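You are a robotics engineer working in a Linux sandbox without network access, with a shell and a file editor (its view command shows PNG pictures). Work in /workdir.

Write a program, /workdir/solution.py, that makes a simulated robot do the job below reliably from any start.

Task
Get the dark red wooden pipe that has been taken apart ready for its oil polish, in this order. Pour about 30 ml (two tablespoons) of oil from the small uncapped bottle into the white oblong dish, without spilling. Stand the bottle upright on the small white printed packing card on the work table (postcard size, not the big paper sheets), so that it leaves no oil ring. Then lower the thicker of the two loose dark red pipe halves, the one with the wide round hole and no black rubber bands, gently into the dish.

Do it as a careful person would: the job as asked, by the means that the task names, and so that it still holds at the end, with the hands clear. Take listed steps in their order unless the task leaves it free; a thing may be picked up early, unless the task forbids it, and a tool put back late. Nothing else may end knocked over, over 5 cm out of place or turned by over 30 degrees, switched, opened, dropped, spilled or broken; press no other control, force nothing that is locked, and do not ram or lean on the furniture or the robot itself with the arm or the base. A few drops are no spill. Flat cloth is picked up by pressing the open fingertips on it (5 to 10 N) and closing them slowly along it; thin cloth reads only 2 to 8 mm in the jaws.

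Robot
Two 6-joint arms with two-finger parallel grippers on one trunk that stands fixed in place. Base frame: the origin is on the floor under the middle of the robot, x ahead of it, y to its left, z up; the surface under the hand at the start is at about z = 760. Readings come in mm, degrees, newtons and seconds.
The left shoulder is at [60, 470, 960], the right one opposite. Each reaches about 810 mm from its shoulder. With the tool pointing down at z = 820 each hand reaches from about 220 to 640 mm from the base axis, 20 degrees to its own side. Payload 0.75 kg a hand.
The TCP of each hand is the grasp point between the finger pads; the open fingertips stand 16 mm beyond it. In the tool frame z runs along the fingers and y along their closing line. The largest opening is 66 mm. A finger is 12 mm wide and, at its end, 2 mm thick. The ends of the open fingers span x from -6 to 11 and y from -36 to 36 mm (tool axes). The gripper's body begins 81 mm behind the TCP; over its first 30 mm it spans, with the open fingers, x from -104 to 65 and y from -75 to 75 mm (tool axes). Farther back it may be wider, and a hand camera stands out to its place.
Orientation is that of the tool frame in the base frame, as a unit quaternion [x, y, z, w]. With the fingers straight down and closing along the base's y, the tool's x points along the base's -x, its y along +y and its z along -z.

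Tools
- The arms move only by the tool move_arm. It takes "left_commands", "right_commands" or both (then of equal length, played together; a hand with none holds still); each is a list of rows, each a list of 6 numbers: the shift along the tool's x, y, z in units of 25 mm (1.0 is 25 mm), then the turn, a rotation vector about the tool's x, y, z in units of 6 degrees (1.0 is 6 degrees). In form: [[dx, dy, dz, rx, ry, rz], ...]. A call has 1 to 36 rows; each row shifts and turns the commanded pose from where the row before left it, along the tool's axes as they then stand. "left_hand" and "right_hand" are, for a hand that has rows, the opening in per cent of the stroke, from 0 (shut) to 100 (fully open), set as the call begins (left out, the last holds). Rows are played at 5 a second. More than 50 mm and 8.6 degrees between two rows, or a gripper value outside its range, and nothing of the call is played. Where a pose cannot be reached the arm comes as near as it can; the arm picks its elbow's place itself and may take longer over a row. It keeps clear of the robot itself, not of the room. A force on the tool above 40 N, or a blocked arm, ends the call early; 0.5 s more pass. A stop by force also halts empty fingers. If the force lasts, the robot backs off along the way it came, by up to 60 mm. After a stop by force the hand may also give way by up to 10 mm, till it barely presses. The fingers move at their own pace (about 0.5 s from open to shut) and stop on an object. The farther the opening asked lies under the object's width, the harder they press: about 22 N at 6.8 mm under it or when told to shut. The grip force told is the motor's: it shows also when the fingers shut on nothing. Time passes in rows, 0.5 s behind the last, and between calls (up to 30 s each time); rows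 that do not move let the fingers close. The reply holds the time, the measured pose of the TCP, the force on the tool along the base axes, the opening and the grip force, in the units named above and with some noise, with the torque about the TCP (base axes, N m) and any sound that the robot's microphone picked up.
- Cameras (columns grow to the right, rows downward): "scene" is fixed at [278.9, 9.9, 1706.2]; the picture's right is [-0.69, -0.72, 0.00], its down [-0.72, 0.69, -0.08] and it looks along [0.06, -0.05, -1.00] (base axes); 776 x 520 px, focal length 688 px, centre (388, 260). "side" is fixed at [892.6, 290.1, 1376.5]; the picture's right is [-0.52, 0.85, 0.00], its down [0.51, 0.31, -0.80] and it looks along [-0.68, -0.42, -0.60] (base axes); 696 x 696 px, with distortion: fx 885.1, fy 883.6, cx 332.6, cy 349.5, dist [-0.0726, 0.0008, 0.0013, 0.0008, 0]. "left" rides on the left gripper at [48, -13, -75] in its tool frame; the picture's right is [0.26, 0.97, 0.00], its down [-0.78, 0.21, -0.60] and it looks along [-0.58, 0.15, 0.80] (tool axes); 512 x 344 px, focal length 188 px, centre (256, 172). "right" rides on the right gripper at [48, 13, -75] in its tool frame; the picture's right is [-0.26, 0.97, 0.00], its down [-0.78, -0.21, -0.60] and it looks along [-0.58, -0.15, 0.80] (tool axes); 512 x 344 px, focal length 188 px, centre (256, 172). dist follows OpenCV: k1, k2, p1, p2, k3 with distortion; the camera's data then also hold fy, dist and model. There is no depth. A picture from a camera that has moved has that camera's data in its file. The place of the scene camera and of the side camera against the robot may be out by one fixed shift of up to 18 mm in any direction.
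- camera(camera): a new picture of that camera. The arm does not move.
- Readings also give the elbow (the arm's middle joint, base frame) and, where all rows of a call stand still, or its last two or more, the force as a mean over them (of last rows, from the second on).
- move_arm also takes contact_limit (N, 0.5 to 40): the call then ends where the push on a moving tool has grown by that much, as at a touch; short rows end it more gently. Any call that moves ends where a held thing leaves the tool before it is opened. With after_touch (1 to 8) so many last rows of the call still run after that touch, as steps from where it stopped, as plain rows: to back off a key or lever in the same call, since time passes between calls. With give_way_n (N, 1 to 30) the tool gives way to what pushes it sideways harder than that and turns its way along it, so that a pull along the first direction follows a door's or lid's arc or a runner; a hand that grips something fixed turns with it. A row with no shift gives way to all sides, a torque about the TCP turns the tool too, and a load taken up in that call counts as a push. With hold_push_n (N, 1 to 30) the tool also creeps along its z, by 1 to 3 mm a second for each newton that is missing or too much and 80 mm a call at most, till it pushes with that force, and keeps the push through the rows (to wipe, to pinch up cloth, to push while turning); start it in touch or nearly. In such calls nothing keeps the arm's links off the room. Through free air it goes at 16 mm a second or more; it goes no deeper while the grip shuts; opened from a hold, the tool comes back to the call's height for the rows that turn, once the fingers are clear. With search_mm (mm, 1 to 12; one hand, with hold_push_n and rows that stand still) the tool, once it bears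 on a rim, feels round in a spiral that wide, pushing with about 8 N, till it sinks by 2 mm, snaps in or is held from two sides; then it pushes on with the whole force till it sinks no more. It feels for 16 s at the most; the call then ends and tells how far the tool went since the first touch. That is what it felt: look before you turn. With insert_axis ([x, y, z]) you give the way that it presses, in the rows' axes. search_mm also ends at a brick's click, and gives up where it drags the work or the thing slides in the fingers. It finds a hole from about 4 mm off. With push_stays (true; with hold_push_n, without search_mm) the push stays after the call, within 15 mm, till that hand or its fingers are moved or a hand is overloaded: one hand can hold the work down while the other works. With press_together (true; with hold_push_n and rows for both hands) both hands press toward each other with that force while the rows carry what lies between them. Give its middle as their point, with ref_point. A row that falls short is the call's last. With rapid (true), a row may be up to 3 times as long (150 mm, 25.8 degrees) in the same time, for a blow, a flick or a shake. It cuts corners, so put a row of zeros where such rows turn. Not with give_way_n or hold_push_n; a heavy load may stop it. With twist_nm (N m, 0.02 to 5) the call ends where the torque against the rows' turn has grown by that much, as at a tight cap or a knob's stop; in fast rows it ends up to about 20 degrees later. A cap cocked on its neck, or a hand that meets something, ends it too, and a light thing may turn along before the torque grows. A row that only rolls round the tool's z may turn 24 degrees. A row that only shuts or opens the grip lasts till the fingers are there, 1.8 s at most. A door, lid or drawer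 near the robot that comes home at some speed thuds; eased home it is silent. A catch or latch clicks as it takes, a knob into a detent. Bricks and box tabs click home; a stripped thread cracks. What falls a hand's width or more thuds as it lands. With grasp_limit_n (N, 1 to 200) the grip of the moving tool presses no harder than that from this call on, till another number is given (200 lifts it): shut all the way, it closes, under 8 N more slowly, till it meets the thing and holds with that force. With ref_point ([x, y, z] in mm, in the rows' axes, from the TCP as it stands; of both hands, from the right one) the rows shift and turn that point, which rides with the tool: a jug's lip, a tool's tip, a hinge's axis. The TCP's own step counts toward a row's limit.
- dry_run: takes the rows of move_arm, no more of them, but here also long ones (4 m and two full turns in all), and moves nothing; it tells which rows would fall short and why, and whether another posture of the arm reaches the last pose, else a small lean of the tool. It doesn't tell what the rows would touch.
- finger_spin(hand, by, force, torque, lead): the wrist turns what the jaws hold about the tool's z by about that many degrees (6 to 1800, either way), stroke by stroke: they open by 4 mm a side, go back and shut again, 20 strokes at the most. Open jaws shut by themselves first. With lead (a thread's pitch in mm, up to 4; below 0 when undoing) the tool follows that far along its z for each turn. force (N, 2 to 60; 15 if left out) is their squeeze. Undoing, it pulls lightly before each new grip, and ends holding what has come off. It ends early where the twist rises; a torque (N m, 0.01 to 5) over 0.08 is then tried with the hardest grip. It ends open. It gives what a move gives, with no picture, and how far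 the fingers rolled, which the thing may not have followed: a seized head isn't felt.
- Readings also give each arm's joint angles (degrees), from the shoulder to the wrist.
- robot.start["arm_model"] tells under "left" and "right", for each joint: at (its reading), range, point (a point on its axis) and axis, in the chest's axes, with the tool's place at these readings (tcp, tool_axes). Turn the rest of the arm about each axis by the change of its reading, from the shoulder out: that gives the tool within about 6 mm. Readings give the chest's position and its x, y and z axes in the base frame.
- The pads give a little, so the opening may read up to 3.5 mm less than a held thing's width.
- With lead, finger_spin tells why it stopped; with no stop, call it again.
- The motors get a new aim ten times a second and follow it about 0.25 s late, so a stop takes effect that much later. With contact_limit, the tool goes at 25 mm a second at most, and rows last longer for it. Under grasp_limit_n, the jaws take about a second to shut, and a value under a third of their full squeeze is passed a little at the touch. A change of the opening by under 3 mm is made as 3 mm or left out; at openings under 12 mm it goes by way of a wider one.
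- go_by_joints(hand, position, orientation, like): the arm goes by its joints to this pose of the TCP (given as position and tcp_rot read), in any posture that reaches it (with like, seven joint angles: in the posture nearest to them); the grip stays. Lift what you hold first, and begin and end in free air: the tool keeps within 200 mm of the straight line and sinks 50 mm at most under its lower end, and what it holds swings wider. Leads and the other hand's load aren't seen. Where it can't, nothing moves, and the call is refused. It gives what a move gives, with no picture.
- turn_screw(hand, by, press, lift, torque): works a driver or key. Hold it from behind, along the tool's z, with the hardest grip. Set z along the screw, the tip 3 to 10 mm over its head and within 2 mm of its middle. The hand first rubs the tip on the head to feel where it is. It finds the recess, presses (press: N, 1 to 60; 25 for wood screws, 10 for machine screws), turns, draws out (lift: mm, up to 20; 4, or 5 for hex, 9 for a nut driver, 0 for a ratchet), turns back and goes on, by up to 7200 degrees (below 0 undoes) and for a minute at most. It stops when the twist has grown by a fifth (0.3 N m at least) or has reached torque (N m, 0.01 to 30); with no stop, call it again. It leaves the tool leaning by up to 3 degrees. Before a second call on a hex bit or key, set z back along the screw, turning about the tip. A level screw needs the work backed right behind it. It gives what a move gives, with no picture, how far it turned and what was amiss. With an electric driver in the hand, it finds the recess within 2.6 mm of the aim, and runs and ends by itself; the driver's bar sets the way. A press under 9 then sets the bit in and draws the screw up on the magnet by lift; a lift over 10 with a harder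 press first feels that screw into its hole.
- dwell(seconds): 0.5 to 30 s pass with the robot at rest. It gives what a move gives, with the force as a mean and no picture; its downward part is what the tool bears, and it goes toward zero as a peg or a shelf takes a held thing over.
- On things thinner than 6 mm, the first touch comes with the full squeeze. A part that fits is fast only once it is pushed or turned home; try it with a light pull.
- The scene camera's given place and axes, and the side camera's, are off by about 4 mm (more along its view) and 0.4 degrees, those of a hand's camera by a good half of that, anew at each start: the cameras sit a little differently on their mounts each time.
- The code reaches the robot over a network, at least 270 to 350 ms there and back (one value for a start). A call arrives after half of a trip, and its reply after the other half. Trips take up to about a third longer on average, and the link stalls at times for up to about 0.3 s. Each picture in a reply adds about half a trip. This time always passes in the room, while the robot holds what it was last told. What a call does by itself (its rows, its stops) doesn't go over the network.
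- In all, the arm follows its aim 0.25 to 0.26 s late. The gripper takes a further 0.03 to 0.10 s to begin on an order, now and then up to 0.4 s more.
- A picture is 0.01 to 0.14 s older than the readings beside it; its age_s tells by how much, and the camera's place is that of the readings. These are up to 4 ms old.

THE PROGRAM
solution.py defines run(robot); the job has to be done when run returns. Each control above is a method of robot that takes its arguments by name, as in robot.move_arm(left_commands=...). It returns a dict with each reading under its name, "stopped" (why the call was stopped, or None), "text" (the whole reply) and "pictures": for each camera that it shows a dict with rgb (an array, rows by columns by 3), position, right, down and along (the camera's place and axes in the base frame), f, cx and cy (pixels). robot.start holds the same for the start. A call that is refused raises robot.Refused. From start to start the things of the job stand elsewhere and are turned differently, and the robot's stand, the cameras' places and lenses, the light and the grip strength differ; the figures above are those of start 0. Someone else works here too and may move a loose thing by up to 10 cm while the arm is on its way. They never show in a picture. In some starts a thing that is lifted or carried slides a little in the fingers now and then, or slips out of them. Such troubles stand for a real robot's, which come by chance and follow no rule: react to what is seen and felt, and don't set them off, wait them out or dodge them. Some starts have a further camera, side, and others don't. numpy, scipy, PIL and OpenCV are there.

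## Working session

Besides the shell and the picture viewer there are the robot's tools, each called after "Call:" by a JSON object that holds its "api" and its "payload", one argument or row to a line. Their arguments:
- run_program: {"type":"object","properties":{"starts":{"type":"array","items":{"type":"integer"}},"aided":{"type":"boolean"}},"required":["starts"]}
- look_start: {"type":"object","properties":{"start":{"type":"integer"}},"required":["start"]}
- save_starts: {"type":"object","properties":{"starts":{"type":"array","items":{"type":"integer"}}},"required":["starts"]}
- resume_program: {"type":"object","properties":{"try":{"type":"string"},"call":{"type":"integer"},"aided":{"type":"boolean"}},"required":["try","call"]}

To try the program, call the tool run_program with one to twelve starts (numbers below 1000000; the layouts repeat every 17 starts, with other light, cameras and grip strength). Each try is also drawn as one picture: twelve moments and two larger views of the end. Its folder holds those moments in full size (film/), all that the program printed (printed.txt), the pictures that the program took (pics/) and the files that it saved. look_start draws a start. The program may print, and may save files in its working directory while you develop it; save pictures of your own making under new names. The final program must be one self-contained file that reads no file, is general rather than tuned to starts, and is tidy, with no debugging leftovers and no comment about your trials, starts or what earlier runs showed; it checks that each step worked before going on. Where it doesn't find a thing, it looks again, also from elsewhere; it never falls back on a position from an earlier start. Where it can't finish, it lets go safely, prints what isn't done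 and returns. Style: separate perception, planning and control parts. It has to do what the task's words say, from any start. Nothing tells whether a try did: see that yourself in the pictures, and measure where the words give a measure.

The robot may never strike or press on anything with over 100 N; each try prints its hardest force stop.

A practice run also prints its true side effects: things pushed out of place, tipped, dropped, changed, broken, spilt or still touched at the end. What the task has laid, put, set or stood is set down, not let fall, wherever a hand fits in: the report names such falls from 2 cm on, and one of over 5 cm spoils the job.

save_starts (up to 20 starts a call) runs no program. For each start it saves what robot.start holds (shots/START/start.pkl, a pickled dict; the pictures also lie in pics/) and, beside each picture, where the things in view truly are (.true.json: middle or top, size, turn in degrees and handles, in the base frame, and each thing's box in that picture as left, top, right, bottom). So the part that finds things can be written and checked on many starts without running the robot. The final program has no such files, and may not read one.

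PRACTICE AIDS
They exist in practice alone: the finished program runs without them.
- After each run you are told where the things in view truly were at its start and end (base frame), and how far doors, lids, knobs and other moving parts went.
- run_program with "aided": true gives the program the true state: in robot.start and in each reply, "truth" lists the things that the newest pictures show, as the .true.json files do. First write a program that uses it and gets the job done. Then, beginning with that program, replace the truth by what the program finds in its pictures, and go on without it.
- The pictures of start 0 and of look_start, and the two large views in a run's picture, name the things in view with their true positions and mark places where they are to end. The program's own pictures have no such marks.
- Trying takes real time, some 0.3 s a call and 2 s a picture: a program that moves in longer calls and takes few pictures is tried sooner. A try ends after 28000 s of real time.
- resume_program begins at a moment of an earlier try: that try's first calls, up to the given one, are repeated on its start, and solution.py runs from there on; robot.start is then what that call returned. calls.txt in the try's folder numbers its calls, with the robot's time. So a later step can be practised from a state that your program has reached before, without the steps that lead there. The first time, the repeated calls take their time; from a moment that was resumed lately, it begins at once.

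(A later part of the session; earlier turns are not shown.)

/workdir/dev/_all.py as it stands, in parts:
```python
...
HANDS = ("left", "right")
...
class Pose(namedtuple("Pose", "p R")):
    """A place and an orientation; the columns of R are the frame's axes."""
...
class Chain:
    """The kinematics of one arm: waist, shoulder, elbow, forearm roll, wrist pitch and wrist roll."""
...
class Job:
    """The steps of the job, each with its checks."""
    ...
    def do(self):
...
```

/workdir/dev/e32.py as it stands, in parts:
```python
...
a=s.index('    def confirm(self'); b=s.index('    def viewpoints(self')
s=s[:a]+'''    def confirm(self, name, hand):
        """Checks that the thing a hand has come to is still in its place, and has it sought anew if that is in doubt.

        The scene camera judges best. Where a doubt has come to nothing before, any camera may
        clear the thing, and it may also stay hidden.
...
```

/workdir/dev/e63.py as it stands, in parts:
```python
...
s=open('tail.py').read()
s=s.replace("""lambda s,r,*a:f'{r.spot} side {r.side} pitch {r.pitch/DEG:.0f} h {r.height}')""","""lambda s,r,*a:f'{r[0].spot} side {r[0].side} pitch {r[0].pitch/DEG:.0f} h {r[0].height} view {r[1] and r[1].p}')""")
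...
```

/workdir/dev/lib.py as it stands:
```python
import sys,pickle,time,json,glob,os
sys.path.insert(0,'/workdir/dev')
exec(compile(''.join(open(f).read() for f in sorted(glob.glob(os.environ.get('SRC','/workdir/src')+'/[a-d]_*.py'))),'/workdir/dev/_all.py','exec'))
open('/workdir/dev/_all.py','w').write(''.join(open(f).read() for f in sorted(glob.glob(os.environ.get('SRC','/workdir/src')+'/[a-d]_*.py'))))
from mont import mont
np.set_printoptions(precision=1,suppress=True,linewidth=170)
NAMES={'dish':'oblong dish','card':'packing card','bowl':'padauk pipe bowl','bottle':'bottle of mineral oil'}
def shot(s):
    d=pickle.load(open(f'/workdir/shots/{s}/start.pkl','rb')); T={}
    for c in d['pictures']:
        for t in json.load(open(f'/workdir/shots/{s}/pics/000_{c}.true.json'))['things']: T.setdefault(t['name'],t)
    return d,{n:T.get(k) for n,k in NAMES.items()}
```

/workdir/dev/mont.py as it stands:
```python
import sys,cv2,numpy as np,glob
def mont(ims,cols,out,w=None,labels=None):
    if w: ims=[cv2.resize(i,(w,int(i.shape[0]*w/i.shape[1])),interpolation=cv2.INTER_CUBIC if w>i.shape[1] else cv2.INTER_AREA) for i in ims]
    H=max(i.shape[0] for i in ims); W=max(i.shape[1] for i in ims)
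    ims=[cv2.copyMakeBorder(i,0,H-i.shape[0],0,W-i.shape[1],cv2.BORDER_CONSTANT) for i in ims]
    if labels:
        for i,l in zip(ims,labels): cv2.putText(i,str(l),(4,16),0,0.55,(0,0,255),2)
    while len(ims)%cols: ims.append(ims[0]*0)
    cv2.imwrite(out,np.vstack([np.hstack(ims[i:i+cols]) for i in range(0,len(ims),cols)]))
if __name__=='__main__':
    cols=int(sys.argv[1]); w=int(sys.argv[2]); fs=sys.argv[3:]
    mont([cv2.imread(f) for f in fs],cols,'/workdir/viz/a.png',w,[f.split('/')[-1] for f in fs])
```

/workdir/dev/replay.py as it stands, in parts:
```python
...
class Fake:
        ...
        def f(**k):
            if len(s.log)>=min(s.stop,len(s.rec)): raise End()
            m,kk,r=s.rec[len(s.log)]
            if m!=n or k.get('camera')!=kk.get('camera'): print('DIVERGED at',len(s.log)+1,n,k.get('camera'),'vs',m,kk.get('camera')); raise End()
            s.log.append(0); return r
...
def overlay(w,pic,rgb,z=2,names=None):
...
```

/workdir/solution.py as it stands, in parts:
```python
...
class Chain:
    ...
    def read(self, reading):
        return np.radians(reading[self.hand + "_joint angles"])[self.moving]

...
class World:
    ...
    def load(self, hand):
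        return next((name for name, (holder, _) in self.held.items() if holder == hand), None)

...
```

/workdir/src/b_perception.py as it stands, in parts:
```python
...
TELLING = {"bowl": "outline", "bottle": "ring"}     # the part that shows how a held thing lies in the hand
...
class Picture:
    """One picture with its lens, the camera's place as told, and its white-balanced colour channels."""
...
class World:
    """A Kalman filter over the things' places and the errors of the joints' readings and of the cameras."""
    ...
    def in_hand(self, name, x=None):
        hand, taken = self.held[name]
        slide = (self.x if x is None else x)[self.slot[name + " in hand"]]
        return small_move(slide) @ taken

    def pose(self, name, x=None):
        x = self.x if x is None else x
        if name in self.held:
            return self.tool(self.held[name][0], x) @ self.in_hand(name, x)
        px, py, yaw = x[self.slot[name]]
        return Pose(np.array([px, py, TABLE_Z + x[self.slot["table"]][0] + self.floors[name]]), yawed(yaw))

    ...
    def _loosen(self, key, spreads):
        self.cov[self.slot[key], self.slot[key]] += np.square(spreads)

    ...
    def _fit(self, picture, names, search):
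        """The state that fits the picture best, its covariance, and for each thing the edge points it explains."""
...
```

View /workdir/runs/030_start368/film.png

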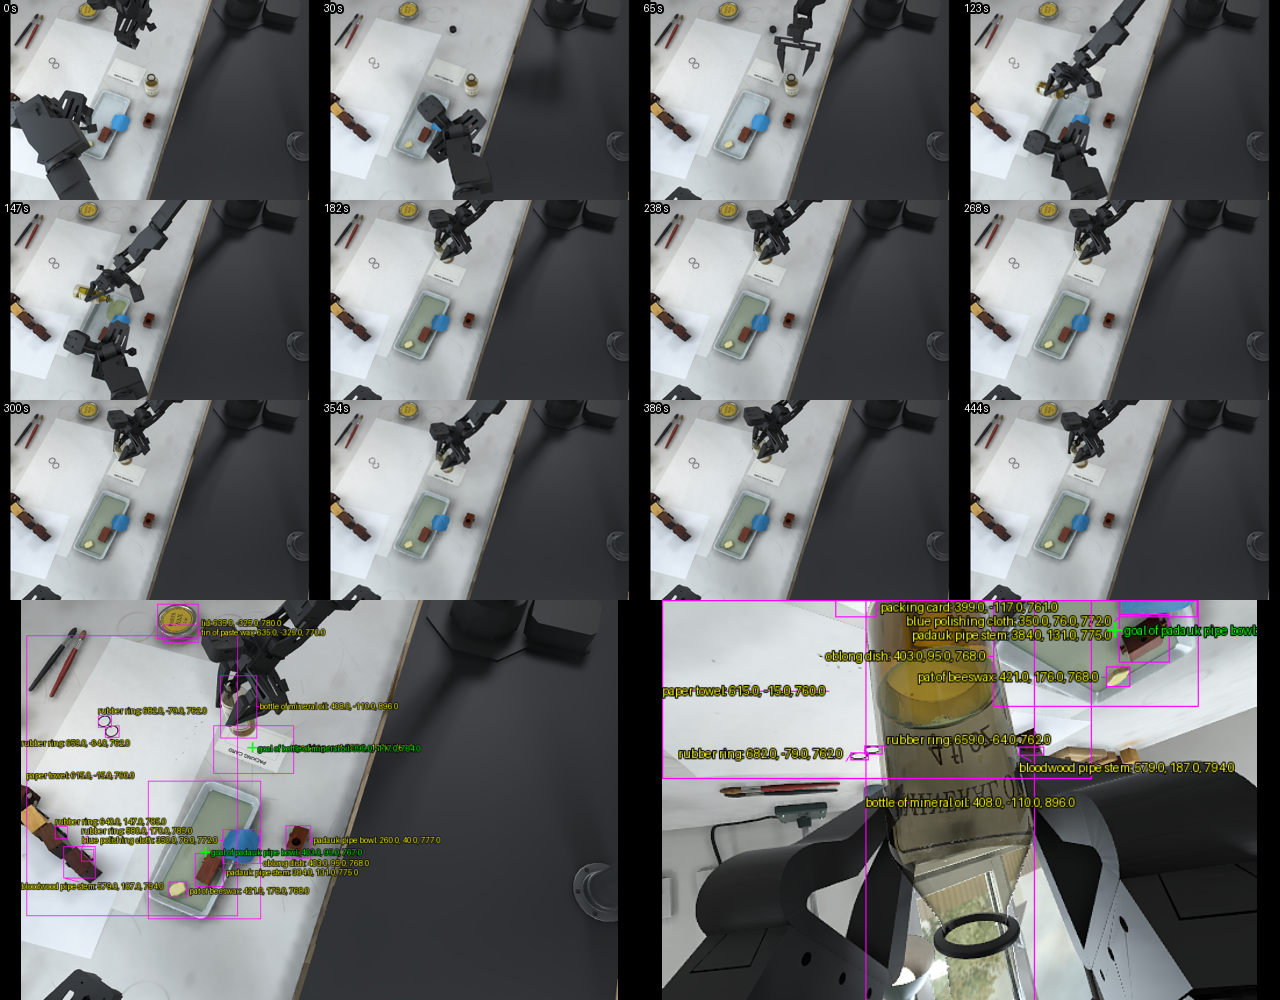

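```bash
cd /workdir/dev && cat > t63.py <<'E'
from replay import *
run=sys.argv[1]; want=list(map(int,sys.argv[2:])); f=Fake(run,max(want)); ims=[]; labs=[]
old=World._fit
def fit(s,p,names,search):
    r=old(s,p,names,search)
    if len(f.log) in want and names[0] in s.held:
        n=names[0]; x0=s.x; s.x=r[0]
        print(len(f.log),'start',x0[s.slot[n+' in hand']][:3],'->',r[0][s.slot[n+' in hand']][:3],np.degrees(r[0][s.slot[n+' in hand']][3:]),{k:(int(np.sum(v)),len(v)) for k,v in r[2][n].items()})
        ims.append(overlay(s,p,f.rec[len(f.log)-1][2]['pictures'][p.camera]['rgb'],2,[n])); labs.append(len(f.log)); s.x=x0
    return r
World._fit=fit
try: Job(f).do()
except (End,Failure): pass
mont(ims[:6],2,'/workdir/viz/a.png',900,labs[:6])
E
python3 t63.py 030_start368 31
```

```text
31 start [0. 0. 0.] -> [-0.2 -0.3  0.1] [ 0.  -0.2 -0.2] {'ring': (2, 2), 'foot': (12, 12), 'wall': (14, 14)}
31 start [0. 0. 0.] -> [-0.3 -0.8  3.3] [-0.   1.6 -0. ] {'ring': (1, 5), 'foot': (12, 12), 'wall': (14, 14)}
31 start [12.1 -0.   7. ] -> [ 0.9 -1.5  5.1] [-0.9 -1.8  2.2] {'ring': (1, 1), 'foot': (12, 12), 'wall': (15, 15)}
31 start [24.3 -0.1 14. ] -> [23.9 -0.3 20.1] [  0.4 -10.6  -1.1] {'ring': (17, 26), 'wall': (16, 25)}
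31 start [ 6.1 -0.   3.5] -> [-0.  -1.2  2.4] [-0.6 -0.8  1. ] {'ring': (1, 1), 'foot': (12, 12), 'wall': (15, 15)}
```

View /workdir/viz/a.png

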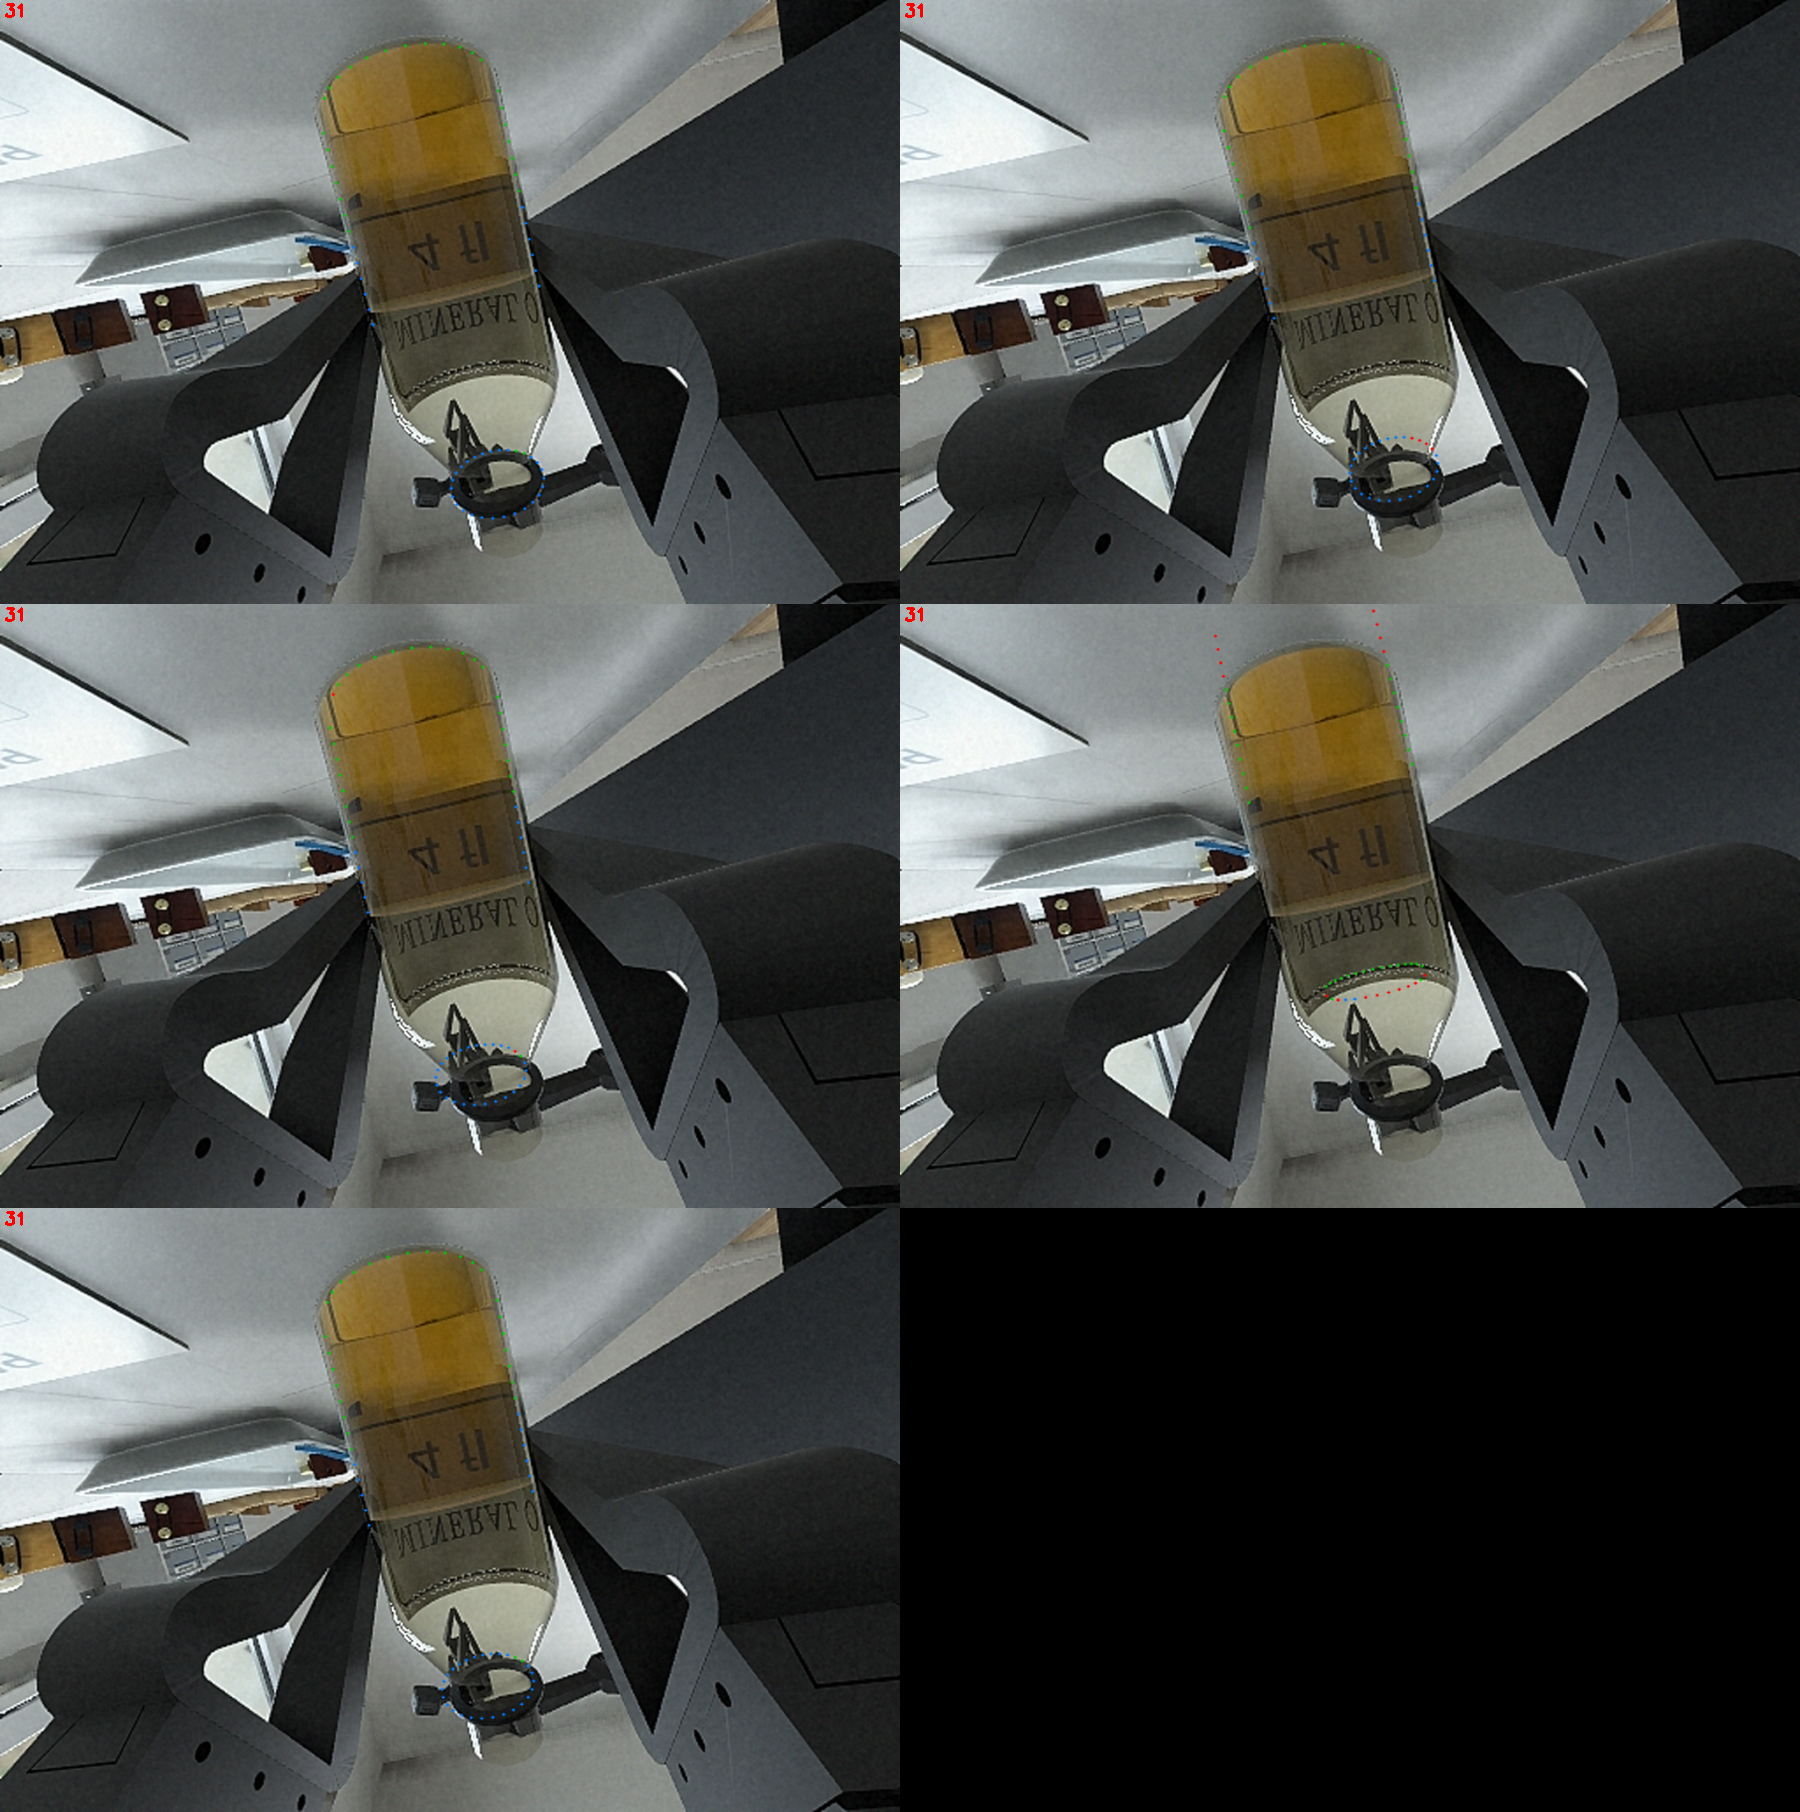

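```bash
mkdir -p /workdir/dev/holds && cd /workdir/dev && cat > t64.py <<'E'
"""dump every in-hand look of a run, replayed with the run's own program"""
import sys,pickle,io,contextlib,glob,os
run=sys.argv[1]
exec(open(f'/workdir/runs/{run}/solution.py').read())
class End(BaseException): pass
class Fake:
    class Refused(Exception): pass
    def __init__(s):
        s.start,s.rec=pickle.load(open(f'/workdir/runs/{run}/log.pkl','rb')); s.log=[]
    def __getattr__(s,n):
        def f(**k):
            if len(s.log)>=len(s.rec): raise End()
            m,kk,r=s.rec[len(s.log)]
            if m!=n or k.get('camera')!=kk.get('camera'): raise End()
            s.log.append(0); return r
        return f
f=Fake(); out=[]; old=World.follow
def follow(s,p,name):
    d=dict(n=len(f.log),name=name,camera=p.camera,data=f.rec[len(f.log)-1][2]['pictures'][p.camera],x=s.x.copy(),cov=s.cov.copy(),floors=dict(s.floors),
           held={k:(h,tuple(P)) for k,(h,P) in s.held.items()},reading={k:v for k,v in s.reading.items() if k!='pictures'})
    d['seen']=r=old(s,p,name); d['after']=s.x[s.slot[name+' in hand']].copy(); out.append(d); return r
World.follow=follow
with contextlib.redirect_stdout(io.StringIO()):
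    try: Job(f).do()
    except (End,Failure): pass
start={**f.start,'pictures':{c:f.start['pictures'][c] for c in ('left','right')}}
pickle.dump((start,out),open(f'/workdir/dev/holds/{run}.pkl','wb')); print(run,len(f.log),len(f.rec),len(out),flush=True)
E
ls ../runs | grep "^01[78]\|^02[479]\|^030" | xargs -P2 -n1 python3 t64.py > /tmp/o1 2>&1; cat /tmp/o1
```

```text
Traceback (most recent call last):
  File "/workdir/dev/t64.py", line 17, in <module>
    f=Fake(); out=[]; old=World.follow
  File "/workdir/dev/t64.py", line 9, in __init__
    s.start,s.rec=pickle.load(open(f'/workdir/runs/{run}/log.pkl','rb')); s.log=[]
                              ~~~~^^^^^^^^^^^^^^^^^^^^^^^^^^^^^^^^^^^^^
FileNotFoundError: [Errno 2] No such file or directory: '/workdir/runs/<function run at 0x7f596eea36a0>/log.pkl'
Traceback (most recent call last):
  File "/workdir/dev/t64.py", line 17, in <module>
    f=Fake(); out=[]; old=World.follow
  File "/workdir/dev/t64.py", line 9, in __init__
    s.start,s.rec=pickle.load(open(f'/workdir/runs/{run}/log.pkl','rb')); s.log=[]
                              ~~~~^^^^^^^^^^^^^^^^^^^^^^^^^^^^^^^^^^^^^
FileNotFoundError: [Errno 2] No such file or directory: '/workdir/runs/<function run at 0x7f611489b6a0>/log.pkl'
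Traceback (most recent call last):
  File "/workdir/dev/t64.py", line 17, in <module>
    f=Fake(); out=[]; old=World.follow
  File "/workdir/dev/t64.py", line 9, in __init__
    s.start,s.rec=pickle.load(open(f'/workdir/runs/{run}/log.pkl','rb')); s.log=[]
                              ~~~~^^^^^^^^^^^^^^^^^^^^^^^^^^^^^^^^^^^^^
FileNotFoundError: [Errno 2] No such file or directory: '/workdir/runs/<function run at 0x7f7ca6b2b6a0>/log.pkl'
Traceback (most recent call last):
  File "/workdir/dev/t64.py", line 17, in <module>
    f=Fake(); out=[]; old=World.follow
  File "/workdir/dev/t64.py", line 9, in __init__
    s.start,s.rec=pickle.load(open(f'/workdir/runs/{run}/log.pkl','rb')); s.log=[]
                              ~~~~^^^^^^^^^^^^^^^^^^^^^^^^^^^^^^^^^^^^^
FileNotFoundError: [Errno 2] No such file or directory: '/workdir/runs/<function run at 0x7f89f768f6a0>/log.pkl'
Traceback (most recent call last):
  File "/workdir/dev/t64.py", line 17, in <module>
    f=Fake(); out=[]; old=World.follow
  File "/workdir/dev/t64.py", line 9, in __init__
    s.start,s.rec=pickle.load(open(f'/workdir/runs/{run}/log.pkl','rb')); s.log=[]
                              ~~~~^^^^^^^^^^^^^^^^^^^^^^^^^^^^^^^^^^^^^
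FileNotFoundError: [Errno 2] No such file or directory: '/workdir/runs/<function run at 0x7f098197f6a0>/log.pkl'
Traceback (most recent call last):
  File "/workdir/dev/t64.py", line 17, in <module>
    f=Fake(); out=[]; old=World.follow
  File "/workdir/dev/t64.py", line 9, in __init__
    s.start,s.rec=pickle.load(open(f'/workdir/runs/{run}/log.pkl','rb')); s.log=[]
                              ~~~~^^^^^^^^^^^^^^^^^^^^^^^^^^^^^^^^^^^^^
FileNotFoundError: [Errno 2] No such file or directory: '/workdir/runs/<function run at 0x7f9b9b0df6a0>/log.pkl'
Traceback (most recent call last):
  File "/workdir/dev/t64.py", line 17, in <module>
    f=Fake(); out=[]; old=World.follow
  File "/workdir/dev/t64.py", line 9, in __init__
    s.start,s.rec=pickle.load(open(f'/workdir/runs/{run}/log.pkl','rb')); s.log=[]
                              ~~~~^^^^^^^^^^^^^^^^^^^^^^^^^^^^^^^^^^^^^
FileNotFoundError: [Errno 2] No such file or directory: '/workdir/runs/<function run at 0x7f169477f6a0>/log.pkl'
Traceback (most recent call last):
  File "/workdir/dev/t64.py", line 17, in <module>
    f=Fake(); out=[]; old=World.follow
  File "/workdir/dev/t64.py", line 9, in __init__
    s.start,s.rec=pickle.load(open(f'/workdir/runs/{run}/log.pkl','rb')); s.log=[]
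                              ~~~~^^^^^^^^^^^^^^^^^^^^^^^^^^^^^^^^^^^^^
FileNotFoundError: [Errno 2] No such file or directory: '/workdir/runs/<function run at 0x7f66f2ca36a0>/log.pkl'
Traceback (most recent call last):
  File "/workdir/dev/t64.py", line 17, in <module>
    f=Fake(); out=[]; old=World.follow
  File "/workdir/dev/t64.py", line 9, in __init__
    s.start,s.rec=pickle.load(open(f'/workdir/runs/{run}/log.pkl','rb')); s.log=[]
                              ~~~~^^^^^^^^^^^^^^^^^^^^^^^^^^^^^^^^^^^^^
FileNotFoundError: [Errno 2] No such file or directory: '/workdir/runs/<function run at 0x7f4b957376a0>/log.pkl'
Traceback (most recent call last):
  File "/workdir/dev/t64.py", line 17, in <module>
    f=Fake(); out=[]; old=World.follow
  File "/workdir/dev/t64.py", line 9, in __init__
    s.start,s.rec=pickle.load(open(f'/workdir/runs/{run}/log.pkl','rb')); s.log=[]
                              ~~~~^^^^^^^^^^^^^^^^^^^^^^^^^^^^^^^^^^^^^
FileNotFoundError: [Errno 2] No such file or directory: '/workdir/runs/<function run at 0x7f3b5b5976a0>/log.pkl'
Traceback (most recent call last):
  File "/workdir/dev/t64.py", line 17, in <module>
    f=Fake(); out=[]; old=World.follow
  File "/workdir/dev/t64.py", line 9, in __init__
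    s.start,s.rec=pickle.load(open(f'/workdir/runs/{run}/log.pkl','rb')); s.log=[]
                              ~~~~^^^^^^^^^^^^^^^^^^^^^^^^^^^^^^^^^^^^^
FileNotFoundError: [Errno 2] No such file or directory: '/workdir/runs/<function run at 0x7f6e051db6a0>/log.pkl'
Traceback (most recent call last):
  File "/workdir/dev/t64.py", line 17, in <module>
    f=Fake(); out=[]; old=World.follow
  File "/workdir/dev/t64.py", line 9, in __init__
    s.start,s.rec=pickle.load(open(f'/workdir/runs/{run}/log.pkl','rb')); s.log=[]
                              ~~~~^^^^^^^^^^^^^^^^^^^^^^^^^^^^^^^^^^^^^
FileNotFoundError: [Errno 2] No such file or directory: '/workdir/runs/<function run at 0x7f68cc8d36a0>/log.pkl'
Traceback (most recent call last):
  File "/workdir/dev/t64.py", line 17, in <module>
    f=Fake(); out=[]; old=World.follow
  File "/workdir/dev/t64.py", line 9, in __init__
    s.start,s.rec=pickle.load(open(f'/workdir/runs/{run}/log.pkl','rb')); s.log=[]
                              ~~~~^^^^^^^^^^^^^^^^^^^^^^^^^^^^^^^^^^^^^
FileNotFoundError: [Errno 2] No such file or directory: '/workdir/runs/<function run at 0x7fef4148f7e0>/log.pkl'
Traceback (most recent call last):
  File "/workdir/dev/t64.py", line 17, in <module>
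    f=Fake(); out=[]; old=World.follow
  File "/workdir/dev/t64.py", line 9, in __init__
    s.start,s.rec=pickle.load(open(f'/workdir/runs/{run}/log.pkl','rb')); s.log=[]
                              ~~~~^^^^^^^^^^^^^^^^^^^^^^^^^^^^^^^^^^^^^
FileNotFoundError: [Errno 2] No such file or directory: '/workdir/runs/<function run at 0x7f9b1e2437e0>/log.pkl'
Traceback (most recent call last):
  File "/workdir/dev/t64.py", line 17, in <module>
    f=Fake(); out=[]; old=World.follow
  File "/workdir/dev/t64.py", line 9, in __init__
    s.start,s.rec=pickle.load(open(f'/workdir/runs/{run}/log.pkl','rb')); s.log=[]
                              ~~~~^^^^^^^^^^^^^^^^^^^^^^^^^^^^^^^^^^^^^
FileNotFoundError: [Errno 2] No such file or directory: '/workdir/runs/<function run at 0x7fac675d77e0>/log.pkl'
Traceback (most recent call last):
  File "/workdir/dev/t64.py", line 17, in <module>
    f=Fake(); out=[]; old=World.follow
  File "/workdir/dev/t64.py", line 9, in __init__
    s.start,s.rec=pickle.load(open(f'/workdir/runs/{run}/log.pkl','rb')); s.log=[]
                              ~~~~^^^^^^^^^^^^^^^^^^^^^^^^^^^^^^^^^^^^^
FileNotFoundError: [Errno 2] No such file or directory: '/workdir/runs/<function run at 0x7f3b004377e0>/log.pkl'
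Traceback (most recent call last):
  File "/workdir/dev/t64.py", line 17, in <module>
    f=Fake(); out=[]; old=World.follow
  File "/workdir/dev/t64.py", line 9, in __init__
    s.start,s.rec=pickle.load(open(f'/workdir/runs/{run}/log.pkl','rb')); s.log=[]
                              ~~~~^^^^^^^^^^^^^^^^^^^^^^^^^^^^^^^^^^^^^
FileNotFoundError: [Errno 2] No such file or directory: '/workdir/runs/<function run at 0x7fe2729d77e0>/log.pkl'
Traceback (most recent call last):
  File "/workdir/dev/t64.py", line 17, in <module>
    f=Fake(); out=[]; old=World.follow
  File "/workdir/dev/t64.py", line 9, in __init__
    s.start,s.rec=pickle.load(open(f'/workdir/runs/{run}/log.pkl','rb')); s.log=[]
                              ~~~~^^^^^^^^^^^^^^^^^^^^^^^^^^^^^^^^^^^^^
FileNotFoundError: [Errno 2] No such file or directory: '/workdir/runs/<function run at 0x7f78fdf2f7e0>/log.pkl'
Traceback (most recent call last):
  File "/workdir/dev/t64.py", line 17, in <module>
    f=Fake(); out=[]; old=World.follow
  File "/workdir/dev/t64.py", line 9, in __init__
    s.start,s.rec=pickle.load(open(f'/workdir/runs/{run}/log.pkl','rb')); s.log=[]
                              ~~~~^^^^^^^^^^^^^^^^^^^^^^^^^^^^^^^^^^^^^
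FileNotFoundError: [Errno 2] No such file or directory: '/workdir/runs/<function run at 0x7f74518437e0>/log.pkl'
Traceback (most recent call last):
  File "/workdir/dev/t64.py", line 17, in <module>
    f=Fake(); out=[]; old=World.follow
  File "/workdir/dev/t64.py", line 9, in __init__
    s.start,s.rec=pickle.load(open(f'/workdir/runs/{run}/log.pkl','rb')); s.log=[]
                              ~~~~^^^^^^^^^^^^^^^^^^^^^^^^^^^^^^^^^^^^^
FileNotFoundError: [Errno 2] No such file or directory: '/workdir/runs/<function run at 0x7f0dd68cf7e0>/log.pkl'
Traceback (most recent call last):
  File "/workdir/dev/t64.py", line 17, in <module>
    f=Fake(); out=[]; old=World.follow
  File "/workdir/dev/t64.py", line 9, in __init__
    s.start,s.rec=pickle.load(open(f'/workdir/runs/{run}/log.pkl','rb')); s.log=[]
                              ~~~~^^^^^^^^^^^^^^^^^^^^^^^^^^^^^^^^^^^^^
FileNotFoundError: [Errno 2] No such file or directory: '/workdir/runs/<function run at 0x7f018b58f7e0>/log.pkl'
Traceback (most recent call last):
  File "/workdir/dev/t64.py", line 17, in <module>
    f=Fake(); out=[]; old=World.follow
  File "/workdir/dev/t64.py", line 9, in __init__
    s.start,s.rec=pickle.load(open(f'/workdir/runs/{run}/log.pkl','rb')); s.log=[]
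                              ~~~~^^^^^^^^^^^^^^^^^^^^^^^^^^^^^^^^^^^^^
FileNotFoundError: [Errno 2] No such file or directory: '/workdir/runs/<function run at 0x7fa568fdb7e0>/log.pkl'
Traceback (most recent call last):
  File "/workdir/dev/t64.py", line 17, in <module>
    f=Fake(); out=[]; old=World.follow
  File "/workdir/dev/t64.py", line 9, in __init__
    s.start,s.rec=pickle.load(open(f'/workdir/runs/{run}/log.pkl','rb')); s.log=[]
                              ~~~~^^^^^^^^^^^^^^^^^^^^^^^^^^^^^^^^^^^^^
FileNotFoundError: [Errno 2] No such file or directory: '/workdir/runs/<function run at 0x7fb44a18f7e0>/log.pkl'
Traceback (most recent call last):
  File "/workdir/dev/t64.py", line 17, in <module>
    f=Fake(); out=[]; old=World.follow
  File "/workdir/dev/t64.py", line 9, in __init__
    s.start,s.rec=pickle.load(open(f'/workdir/runs/{run}/log.pkl','rb')); s.log=[]
                              ~~~~^^^^^^^^^^^^^^^^^^^^^^^^^^^^^^^^^^^^^
FileNotFoundError: [Errno 2] No such file or directory: '/workdir/runs/<function run at 0x7f2d584a77e0>/log.pkl'
Traceback (most recent call last):
  File "/workdir/dev/t64.py", line 17, in <module>
    f=Fake(); out=[]; old=World.follow
  File "/workdir/dev/t64.py", line 9, in __init__
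    s.start,s.rec=pickle.load(open(f'/workdir/runs/{run}/log.pkl','rb')); s.log=[]
                              ~~~~^^^^^^^^^^^^^^^^^^^^^^^^^^^^^^^^^^^^^
FileNotFoundError: [Errno 2] No such file or directory: '/workdir/runs/<function run at 0x7fcd56fabce0>/log.pkl'
Traceback (most recent call last):
  File "/workdir/dev/t64.py", line 17, in <module>
    f=Fake(); out=[]; old=World.follow
  File "/workdir/dev/t64.py", line 9, in __init__
    s.start,s.rec=pickle.load(open(f'/workdir/runs/{run}/log.pkl','rb')); s.log=[]
                              ~~~~^^^^^^^^^^^^^^^^^^^^^^^^^^^^^^^^^^^^^
FileNotFoundError: [Errno 2] No such file or directory: '/workdir/runs/<function run at 0x7f111a963ce0>/log.pkl'
Traceback (most recent call last):
  File "/workdir/dev/t64.py", line 17, in <module>
    f=Fake(); out=[]; old=World.follow
  File "/workdir/dev/t64.py", line 9, in __init__
    s.start,s.rec=pickle.load(open(f'/workdir/runs/{run}/log.pkl','rb')); s.log=[]
                              ~~~~^^^^^^^^^^^^^^^^^^^^^^^^^^^^^^^^^^^^^
FileNotFoundError: [Errno 2] No such file or directory: '/workdir/runs/<function run at 0x7ff2c51a3ce0>/log.pkl'
Traceback (most recent call last):
  File "/workdir/dev/t64.py", line 17, in <module>
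    f=Fake(); out=[]; old=World.follow
  File "/workdir/dev/t64.py", line 9, in __init__
    s.start,s.rec=pickle.load(open(f'/workdir/runs/{run}/log.pkl','rb')); s.log=[]
                              ~~~~^^^^^^^^^^^^^^^^^^^^^^^^^^^^^^^^^^^^^
FileNotFoundError: [Errno 2] No such file or directory: '/workdir/runs/<function run at 0x7f91efaa7ce0>/log.pkl'
Traceback (most recent call last):
  File "/workdir/dev/t64.py", line 17, in <module>
    f=Fake(); out=[]; old=World.follow
  File "/workdir/dev/t64.py", line 9, in __init__
    s.start,s.rec=pickle.load(open(f'/workdir/runs/{run}/log.pkl','rb')); s.log=[]
                              ~~~~^^^^^^^^^^^^^^^^^^^^^^^^^^^^^^^^^^^^^
FileNotFoundError: [Errno 2] No such file or directory: '/workdir/runs/<function run at 0x7f058b8982c0>/log.pkl'
Traceback (most recent call last):
  File "/workdir/dev/t64.py", line 17, in <module>
    f=Fake(); out=[]; old=World.follow
  File "/workdir/dev/t64.py", line 9, in __init__
    s.start,s.rec=pickle.load(open(f'/workdir/runs/{run}/log.pkl','rb')); s.log=[]
                              ~~~~^^^^^^^^^^^^^^^^^^^^^^^^^^^^^^^^^^^^^
FileNotFoundError: [Errno 2] No such file or directory: '/workdir/runs/<function run at 0x7fa1a83842c0>/log.pkl'
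Traceback (most recent call last):
  File "/workdir/dev/t64.py", line 17, in <module>
    f=Fake(); out=[]; old=World.follow
  File "/workdir/dev/t64.py", line 9, in __init__
    s.start,s.rec=pickle.load(open(f'/workdir/runs/{run}/log.pkl','rb')); s.log=[]
                              ~~~~^^^^^^^^^^^^^^^^^^^^^^^^^^^^^^^^^^^^^
FileNotFoundError: [Errno 2] No such file or directory: '/workdir/runs/<function run at 0x7f246b8902c0>/log.pkl'
Traceback (most recent call last):
  File "/workdir/dev/t64.py", line 17, in <module>
    f=Fake(); out=[]; old=World.follow
  File "/workdir/dev/t64.py", line 9, in __init__
    s.start,s.rec=pickle.load(open(f'/workdir/runs/{run}/log.pkl','rb')); s.log=[]
                              ~~~~^^^^^^^^^^^^^^^^^^^^^^^^^^^^^^^^^^^^^
FileNotFoundError: [Errno 2] No such file or directory: '/workdir/runs/<function run at 0x7fcd528702c0>/log.pkl'
Traceback (most recent call last):
  File "/workdir/dev/t64.py", line 17, in <module>
    f=Fake(); out=[]; old=World.follow
  File "/workdir/dev/t64.py", line 9, in __init__
    s.start,s.rec=pickle.load(open(f'/workdir/runs/{run}/log.pkl','rb')); s.log=[]
                              ~~~~^^^^^^^^^^^^^^^^^^^^^^^^^^^^^^^^^^^^^
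FileNotFoundError: [Errno 2] No such file or directory: '/workdir/runs/<function run at 0x7f6585450400>/log.pkl'
Traceback (most recent call last):
  File "/workdir/dev/t64.py", line 17, in <module>
    f=Fake(); out=[]; old=World.follow
  File "/workdir/dev/t64.py", line 9, in __init__
    s.start,s.rec=pickle.load(open(f'/workdir/runs/{run}/log.pkl','rb')); s.log=[]
                              ~~~~^^^^^^^^^^^^^^^^^^^^^^^^^^^^^^^^^^^^^
FileNotFoundError: [Errno 2] No such file or directory: '/workdir/runs/<function run at 0x7f5ab0ad8400>/log.pkl'
Traceback (most recent call last):
  File "/workdir/dev/t64.py", line 17, in <module>
    f=Fake(); out=[]; old=World.follow
  File "/workdir/dev/t64.py", line 9, in __init__
    s.start,s.rec=pickle.load(open(f'/workdir/runs/{run}/log.pkl','rb')); s.log=[]
                              ~~~~^^^^^^^^^^^^^^^^^^^^^^^^^^^^^^^^^^^^^
FileNotFoundError: [Errno 2] No such file or directory: '/workdir/runs/<function run at 0x7fc1e4668400>/log.pkl'
Traceback (most recent call last):
  File "/workdir/dev/t64.py", line 17, in <module>
    f=Fake(); out=[]; old=World.follow
  File "/workdir/dev/t64.py", line 9, in __init__
    s.start,s.rec=pickle.load(open(f'/workdir/runs/{run}/log.pkl','rb')); s.log=[]
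                              ~~~~^^^^^^^^^^^^^^^^^^^^^^^^^^^^^^^^^^^^^
FileNotFoundError: [Errno 2] No such file or directory: '/workdir/runs/<function run at 0x7f15735a0400>/log.pkl'
Traceback (most recent call last):
  File "/workdir/dev/t64.py", line 17, in <module>
    f=Fake(); out=[]; old=World.follow
  File "/workdir/dev/t64.py", line 9, in __init__
    s.start,s.rec=pickle.load(open(f'/workdir/runs/{run}/log.pkl','rb')); s.log=[]
                              ~~~~^^^^^^^^^^^^^^^^^^^^^^^^^^^^^^^^^^^^^
FileNotFoundError: [Errno 2] No such file or directory: '/workdir/runs/<function run at 0x7fe1a9be8400>/log.pkl'
Traceback (most recent call last):
  File "/workdir/dev/t64.py", line 17, in <module>
    f=Fake(); out=[]; old=World.follow
  File "/workdir/dev/t64.py", line 9, in __init__
    s.start,s.rec=pickle.load(open(f'/workdir/runs/{run}/log.pkl','rb')); s.log=[]
                              ~~~~^^^^^^^^^^^^^^^^^^^^^^^^^^^^^^^^^^^^^
FileNotFoundError: [Errno 2] No such file or directory: '/workdir/runs/<function run at 0x7f0aa6650400>/log.pkl'
Traceback (most recent call last):
  File "/workdir/dev/t64.py", line 17, in <module>
    f=Fake(); out=[]; old=World.follow
  File "/workdir/dev/t64.py", line 9, in __init__
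    s.start,s.rec=pickle.load(open(f'/workdir/runs/{run}/log.pkl','rb')); s.log=[]
                              ~~~~^^^^^^^^^^^^^^^^^^^^^^^^^^^^^^^^^^^^^
FileNotFoundError: [Errno 2] No such file or directory: '/workdir/runs/<function run at 0x7f8ceac74360>/log.pkl'
Traceback (most recent call last):
  File "/workdir/dev/t64.py", line 17, in <module>
    f=Fake(); out=[]; old=World.follow
  File "/workdir/dev/t64.py", line 9, in __init__
    s.start,s.rec=pickle.load(open(f'/workdir/runs/{run}/log.pkl','rb')); s.log=[]
                              ~~~~^^^^^^^^^^^^^^^^^^^^^^^^^^^^^^^^^^^^^
FileNotFoundError: [Errno 2] No such file or directory: '/workdir/runs/<function run at 0x7fcc5e0d8360>/log.pkl'
Traceback (most recent call last):
  File "/workdir/dev/t64.py", line 17, in <module>
    f=Fake(); out=[]; old=World.follow
  File "/workdir/dev/t64.py", line 9, in __init__
    s.start,s.rec=pickle.load(open(f'/workdir/runs/{run}/log.pkl','rb')); s.log=[]
                              ~~~~^^^^^^^^^^^^^^^^^^^^^^^^^^^^^^^^^^^^^
FileNotFoundError: [Errno 2] No such file or directory: '/workdir/runs/<function run at 0x7ff6eab9c360>/log.pkl'
Traceback (most recent call last):
  File "/workdir/dev/t64.py", line 17, in <module>
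    f=Fake(); out=[]; old=World.follow
  File "/workdir/dev/t64.py", line 9, in __init__
    s.start,s.rec=pickle.load(open(f'/workdir/runs/{run}/log.pkl','rb')); s.log=[]
                              ~~~~^^^^^^^^^^^^^^^^^^^^^^^^^^^^^^^^^^^^^
FileNotFoundError: [Errno 2] No such file or directory: '/workdir/runs/<function run at 0x7f57a8ca0360>/log.pkl'
Traceback (most recent call last):
  File "/workdir/dev/t64.py", line 17, in <module>
    f=Fake(); out=[]; old=World.follow
  File "/workdir/dev/t64.py", line 9, in __init__
    s.start,s.rec=pickle.load(open(f'/workdir/runs/{run}/log.pkl','rb')); s.log=[]
                              ~~~~^^^^^^^^^^^^^^^^^^^^^^^^^^^^^^^^^^^^^
FileNotFoundError: [Errno 2] No such file or directory: '/workdir/runs/<function run at 0x7f311f874360>/log.pkl'
Traceback (most recent call last):
  File "/workdir/dev/t64.py", line 17, in <module>
    f=Fake(); out=[]; old=World.follow
  File "/workdir/dev/t64.py", line 9, in __init__
    s.start,s.rec=pickle.load(open(f'/workdir/runs/{run}/log.pkl','rb')); s.log=[]
                              ~~~~^^^^^^^^^^^^^^^^^^^^^^^^^^^^^^^^^^^^^
FileNotFoundError: [Errno 2] No such file or directory: '/workdir/runs/<function run at 0x7f3c46a9c360>/log.pkl'
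Traceback (most recent call last):
  File "/workdir/dev/t64.py", line 17, in <module>
    f=Fake(); out=[]; old=World.follow
  File "/workdir/dev/t64.py", line 9, in __init__
    s.start,s.rec=pickle.load(open(f'/workdir/runs/{run}/log.pkl','rb')); s.log=[]
                              ~~~~^^^^^^^^^^^^^^^^^^^^^^^^^^^^^^^^^^^^^
FileNotFoundError: [Errno 2] No such file or directory: '/workdir/runs/<function run at 0x7f3f519d8360>/log.pkl'
Traceback (most recent call last):
  File "/workdir/dev/t64.py", line 17, in <module>
    f=Fake(); out=[]; old=World.follow
  File "/workdir/dev/t64.py", line 9, in __init__
    s.start,s.rec=pickle.load(open(f'/workdir/runs/{run}/log.pkl','rb')); s.log=[]
                              ~~~~^^^^^^^^^^^^^^^^^^^^^^^^^^^^^^^^^^^^^
FileNotFoundError: [Errno 2] No such file or directory: '/workdir/runs/<function run at 0x7fb2f3664360>/log.pkl'
Traceback (most recent call last):
  File "/workdir/dev/t64.py", line 17, in <module>
    f=Fake(); out=[]; old=World.follow
  File "/workdir/dev/t64.py", line 9, in __init__
    s.start,s.rec=pickle.load(open(f'/workdir/runs/{run}/log.pkl','rb')); s.log=[]
                              ~~~~^^^^^^^^^^^^^^^^^^^^^^^^^^^^^^^^^^^^^
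FileNotFoundError: [Errno 2] No such file or directory: '/workdir/runs/<function run at 0x7f5d20090360>/log.pkl'
Traceback (most recent call last):
  File "/workdir/dev/t64.py", line 17, in <module>
    f=Fake(); out=[]; old=World.follow
  File "/workdir/dev/t64.py", line 9, in __init__
    s.start,s.rec=pickle.load(open(f'/workdir/runs/{run}/log.pkl','rb')); s.log=[]
                              ~~~~^^^^^^^^^^^^^^^^^^^^^^^^^^^^^^^^^^^^^
FileNotFoundError: [Errno 2] No such file or directory: '/workdir/runs/<function run at 0x7f4210d6c360>/log.pkl'
Traceback (most recent call last):
  File "/workdir/dev/t64.py", line 17, in <module>
    f=Fake(); out=[]; old=World.follow
  File "/workdir/dev/t64.py", line 9, in __init__
    s.start,s.rec=pickle.load(open(f'/workdir/runs/{run}/log.pkl','rb')); s.log=[]
                              ~~~~^^^^^^^^^^^^^^^^^^^^^^^^^^^^^^^^^^^^^
FileNotFoundError: [Errno 2] No such file or directory: '/workdir/runs/<function run at 0x7f14e33e0360>/log.pkl'
Traceback (most recent call last):
  File "/workdir/dev/t64.py", line 17, in <module>
    f=Fake(); out=[]; old=World.follow
  File "/workdir/dev/t64.py", line 9, in __init__
    s.start,s.rec=pickle.load(open(f'/workdir/runs/{run}/log.pkl','rb')); s.log=[]
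                              ~~~~^^^^^^^^^^^^^^^^^^^^^^^^^^^^^^^^^^^^^
FileNotFoundError: [Errno 2] No such file or directory: '/workdir/runs/<function run at 0x7f7679f8c360>/log.pkl'
```

```bash
cd /workdir/dev && sed -i 's/^run=sys/RUN=sys/; s/{run}/{RUN}/g; s/print(run,/print(RUN,/' t64.py && ls ../runs | grep "^01[78]\|^02[479]\|^030" | xargs -P2 -n1 python3 t64.py > /tmp/o1 2>&1; tail -c 1800 /tmp/o1 | tr '\n' ';'
```

```text
Still running in the background as job /tmp/bash_jobs.1000/090064b3208b (pid 10354).
```

```bash
cd /workdir/dev && cat > t65.py <<'E'
"""all hypotheses for each dumped in-hand look"""
from lib import *
def worlds(path):
    start,out=pickle.load(open(path,'rb')); w=World(start,{h:Chain(start,h) for h in HANDS})
    for d in out:
        w.x,w.cov,w.floors,w.reading=d['x'].copy(),d['cov'].copy(),dict(d['floors']),d['reading']
        w.held={k:(h,Pose(*P)) for k,(h,P) in d['held'].items()}
        yield w,d,Picture(d['camera'],d['data'])
if __name__=='__main__':
  for path in sys.argv[1:]:
    for w,d,p in worlds(path):
        name=d['name']; key=name+' in hand'; x,cov=w.x,w.cov; down=-w.in_hand(name).R[:,2]; res=[]
        for loose,drop in ((0,0),(1,0),(1,14),(1,28),(2,7)):
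            w.x,w.cov=x.copy(),cov.copy(); w.x[w.slot[key][:3]]+=drop*down; w._loosen(key,loose*w.SLIDE)
            st,sp,hits=w._fit(p,[name],True); s=(st-x)[w.slot[key]]
            res.append((loose,drop,round(float(np.linalg.norm(s[:3])+40*np.linalg.norm(s[3:])),1),{k:(int(np.sum(v)),len(v)) for k,v in hits[name].items()}))
            if loose==0 and len(hits[name].get(TELLING[name],[]))>=14 and np.mean(hits[name][TELLING[name]])>0.8 and d['n']%4: break
        w.x,w.cov=x,cov
        s=d['after']-x[w.slot[key]]
        print(json.dumps([os.path.basename(path)[:-4],d['n'],name,round(float(np.degrees(np.arccos(w.pose(name).R[2,2])))),bool(d['seen']),round(float(np.linalg.norm(s[:3])+40*np.linalg.norm(s[3:])),1),res]),flush=True)
E
sleep 400; cat /tmp/o1 | wc -l
```

```text
22
```

```bash
cat /tmp/o1 | tr '\n' ';' | sed 's/_start/_/g' | cut -c1-1500
```

```text
017_221 160 160 14;017_222 149 149 14;017_223 145 145 14;017_226 156 156 14;017_228 148 148 14;017_230 149 149 14;017_231 161 161 14;017_232 166 166 14;017_234 161 161 14;017_235 171 171 14;017_236 153 153 14;017_237 148 148 14;018_238 164 164 14;018_241 304 304 30;018_242 178 178 14;018_246 161 161 14;018_244 165 165 14;018_247 176 176 14;018_248 230 230 19;018_249 175 175 14;018_250 168 168 14;018_251 160 160 14;018_254 153 153 14;024_241 51 179 4;018_256 157 157 14;024_262 143 143 14;024_270 113 149 9;024_266 148 148 14;027_308 41 123 5;027_307 128 128 14;027_314 157 157 18;027_321 121 121 14;029_326 209 210 12;029_333 211 211 18;
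```

```bash
cd /workdir/dev && export OMP_NUM_THREADS=1 OPENBLAS_NUM_THREADS=1 && ls holds/*.pkl > /tmp/all.txt && (python3 t65.py $(awk 'NR%2' /tmp/all.txt) > /tmp/h1 2>/tmp/e1 & python3 t65.py $(awk 'NR%2==0' /tmp/all.txt) > /tmp/h2 2>/tmp/e2; wait); wc -l /tmp/h1 /tmp/h2; tail -3 /tmp/e1 /tmp/e2
```

```text
   0 /tmp/h1
   9 /tmp/h2
   9 totaltail: option used in invalid context -- 3
```

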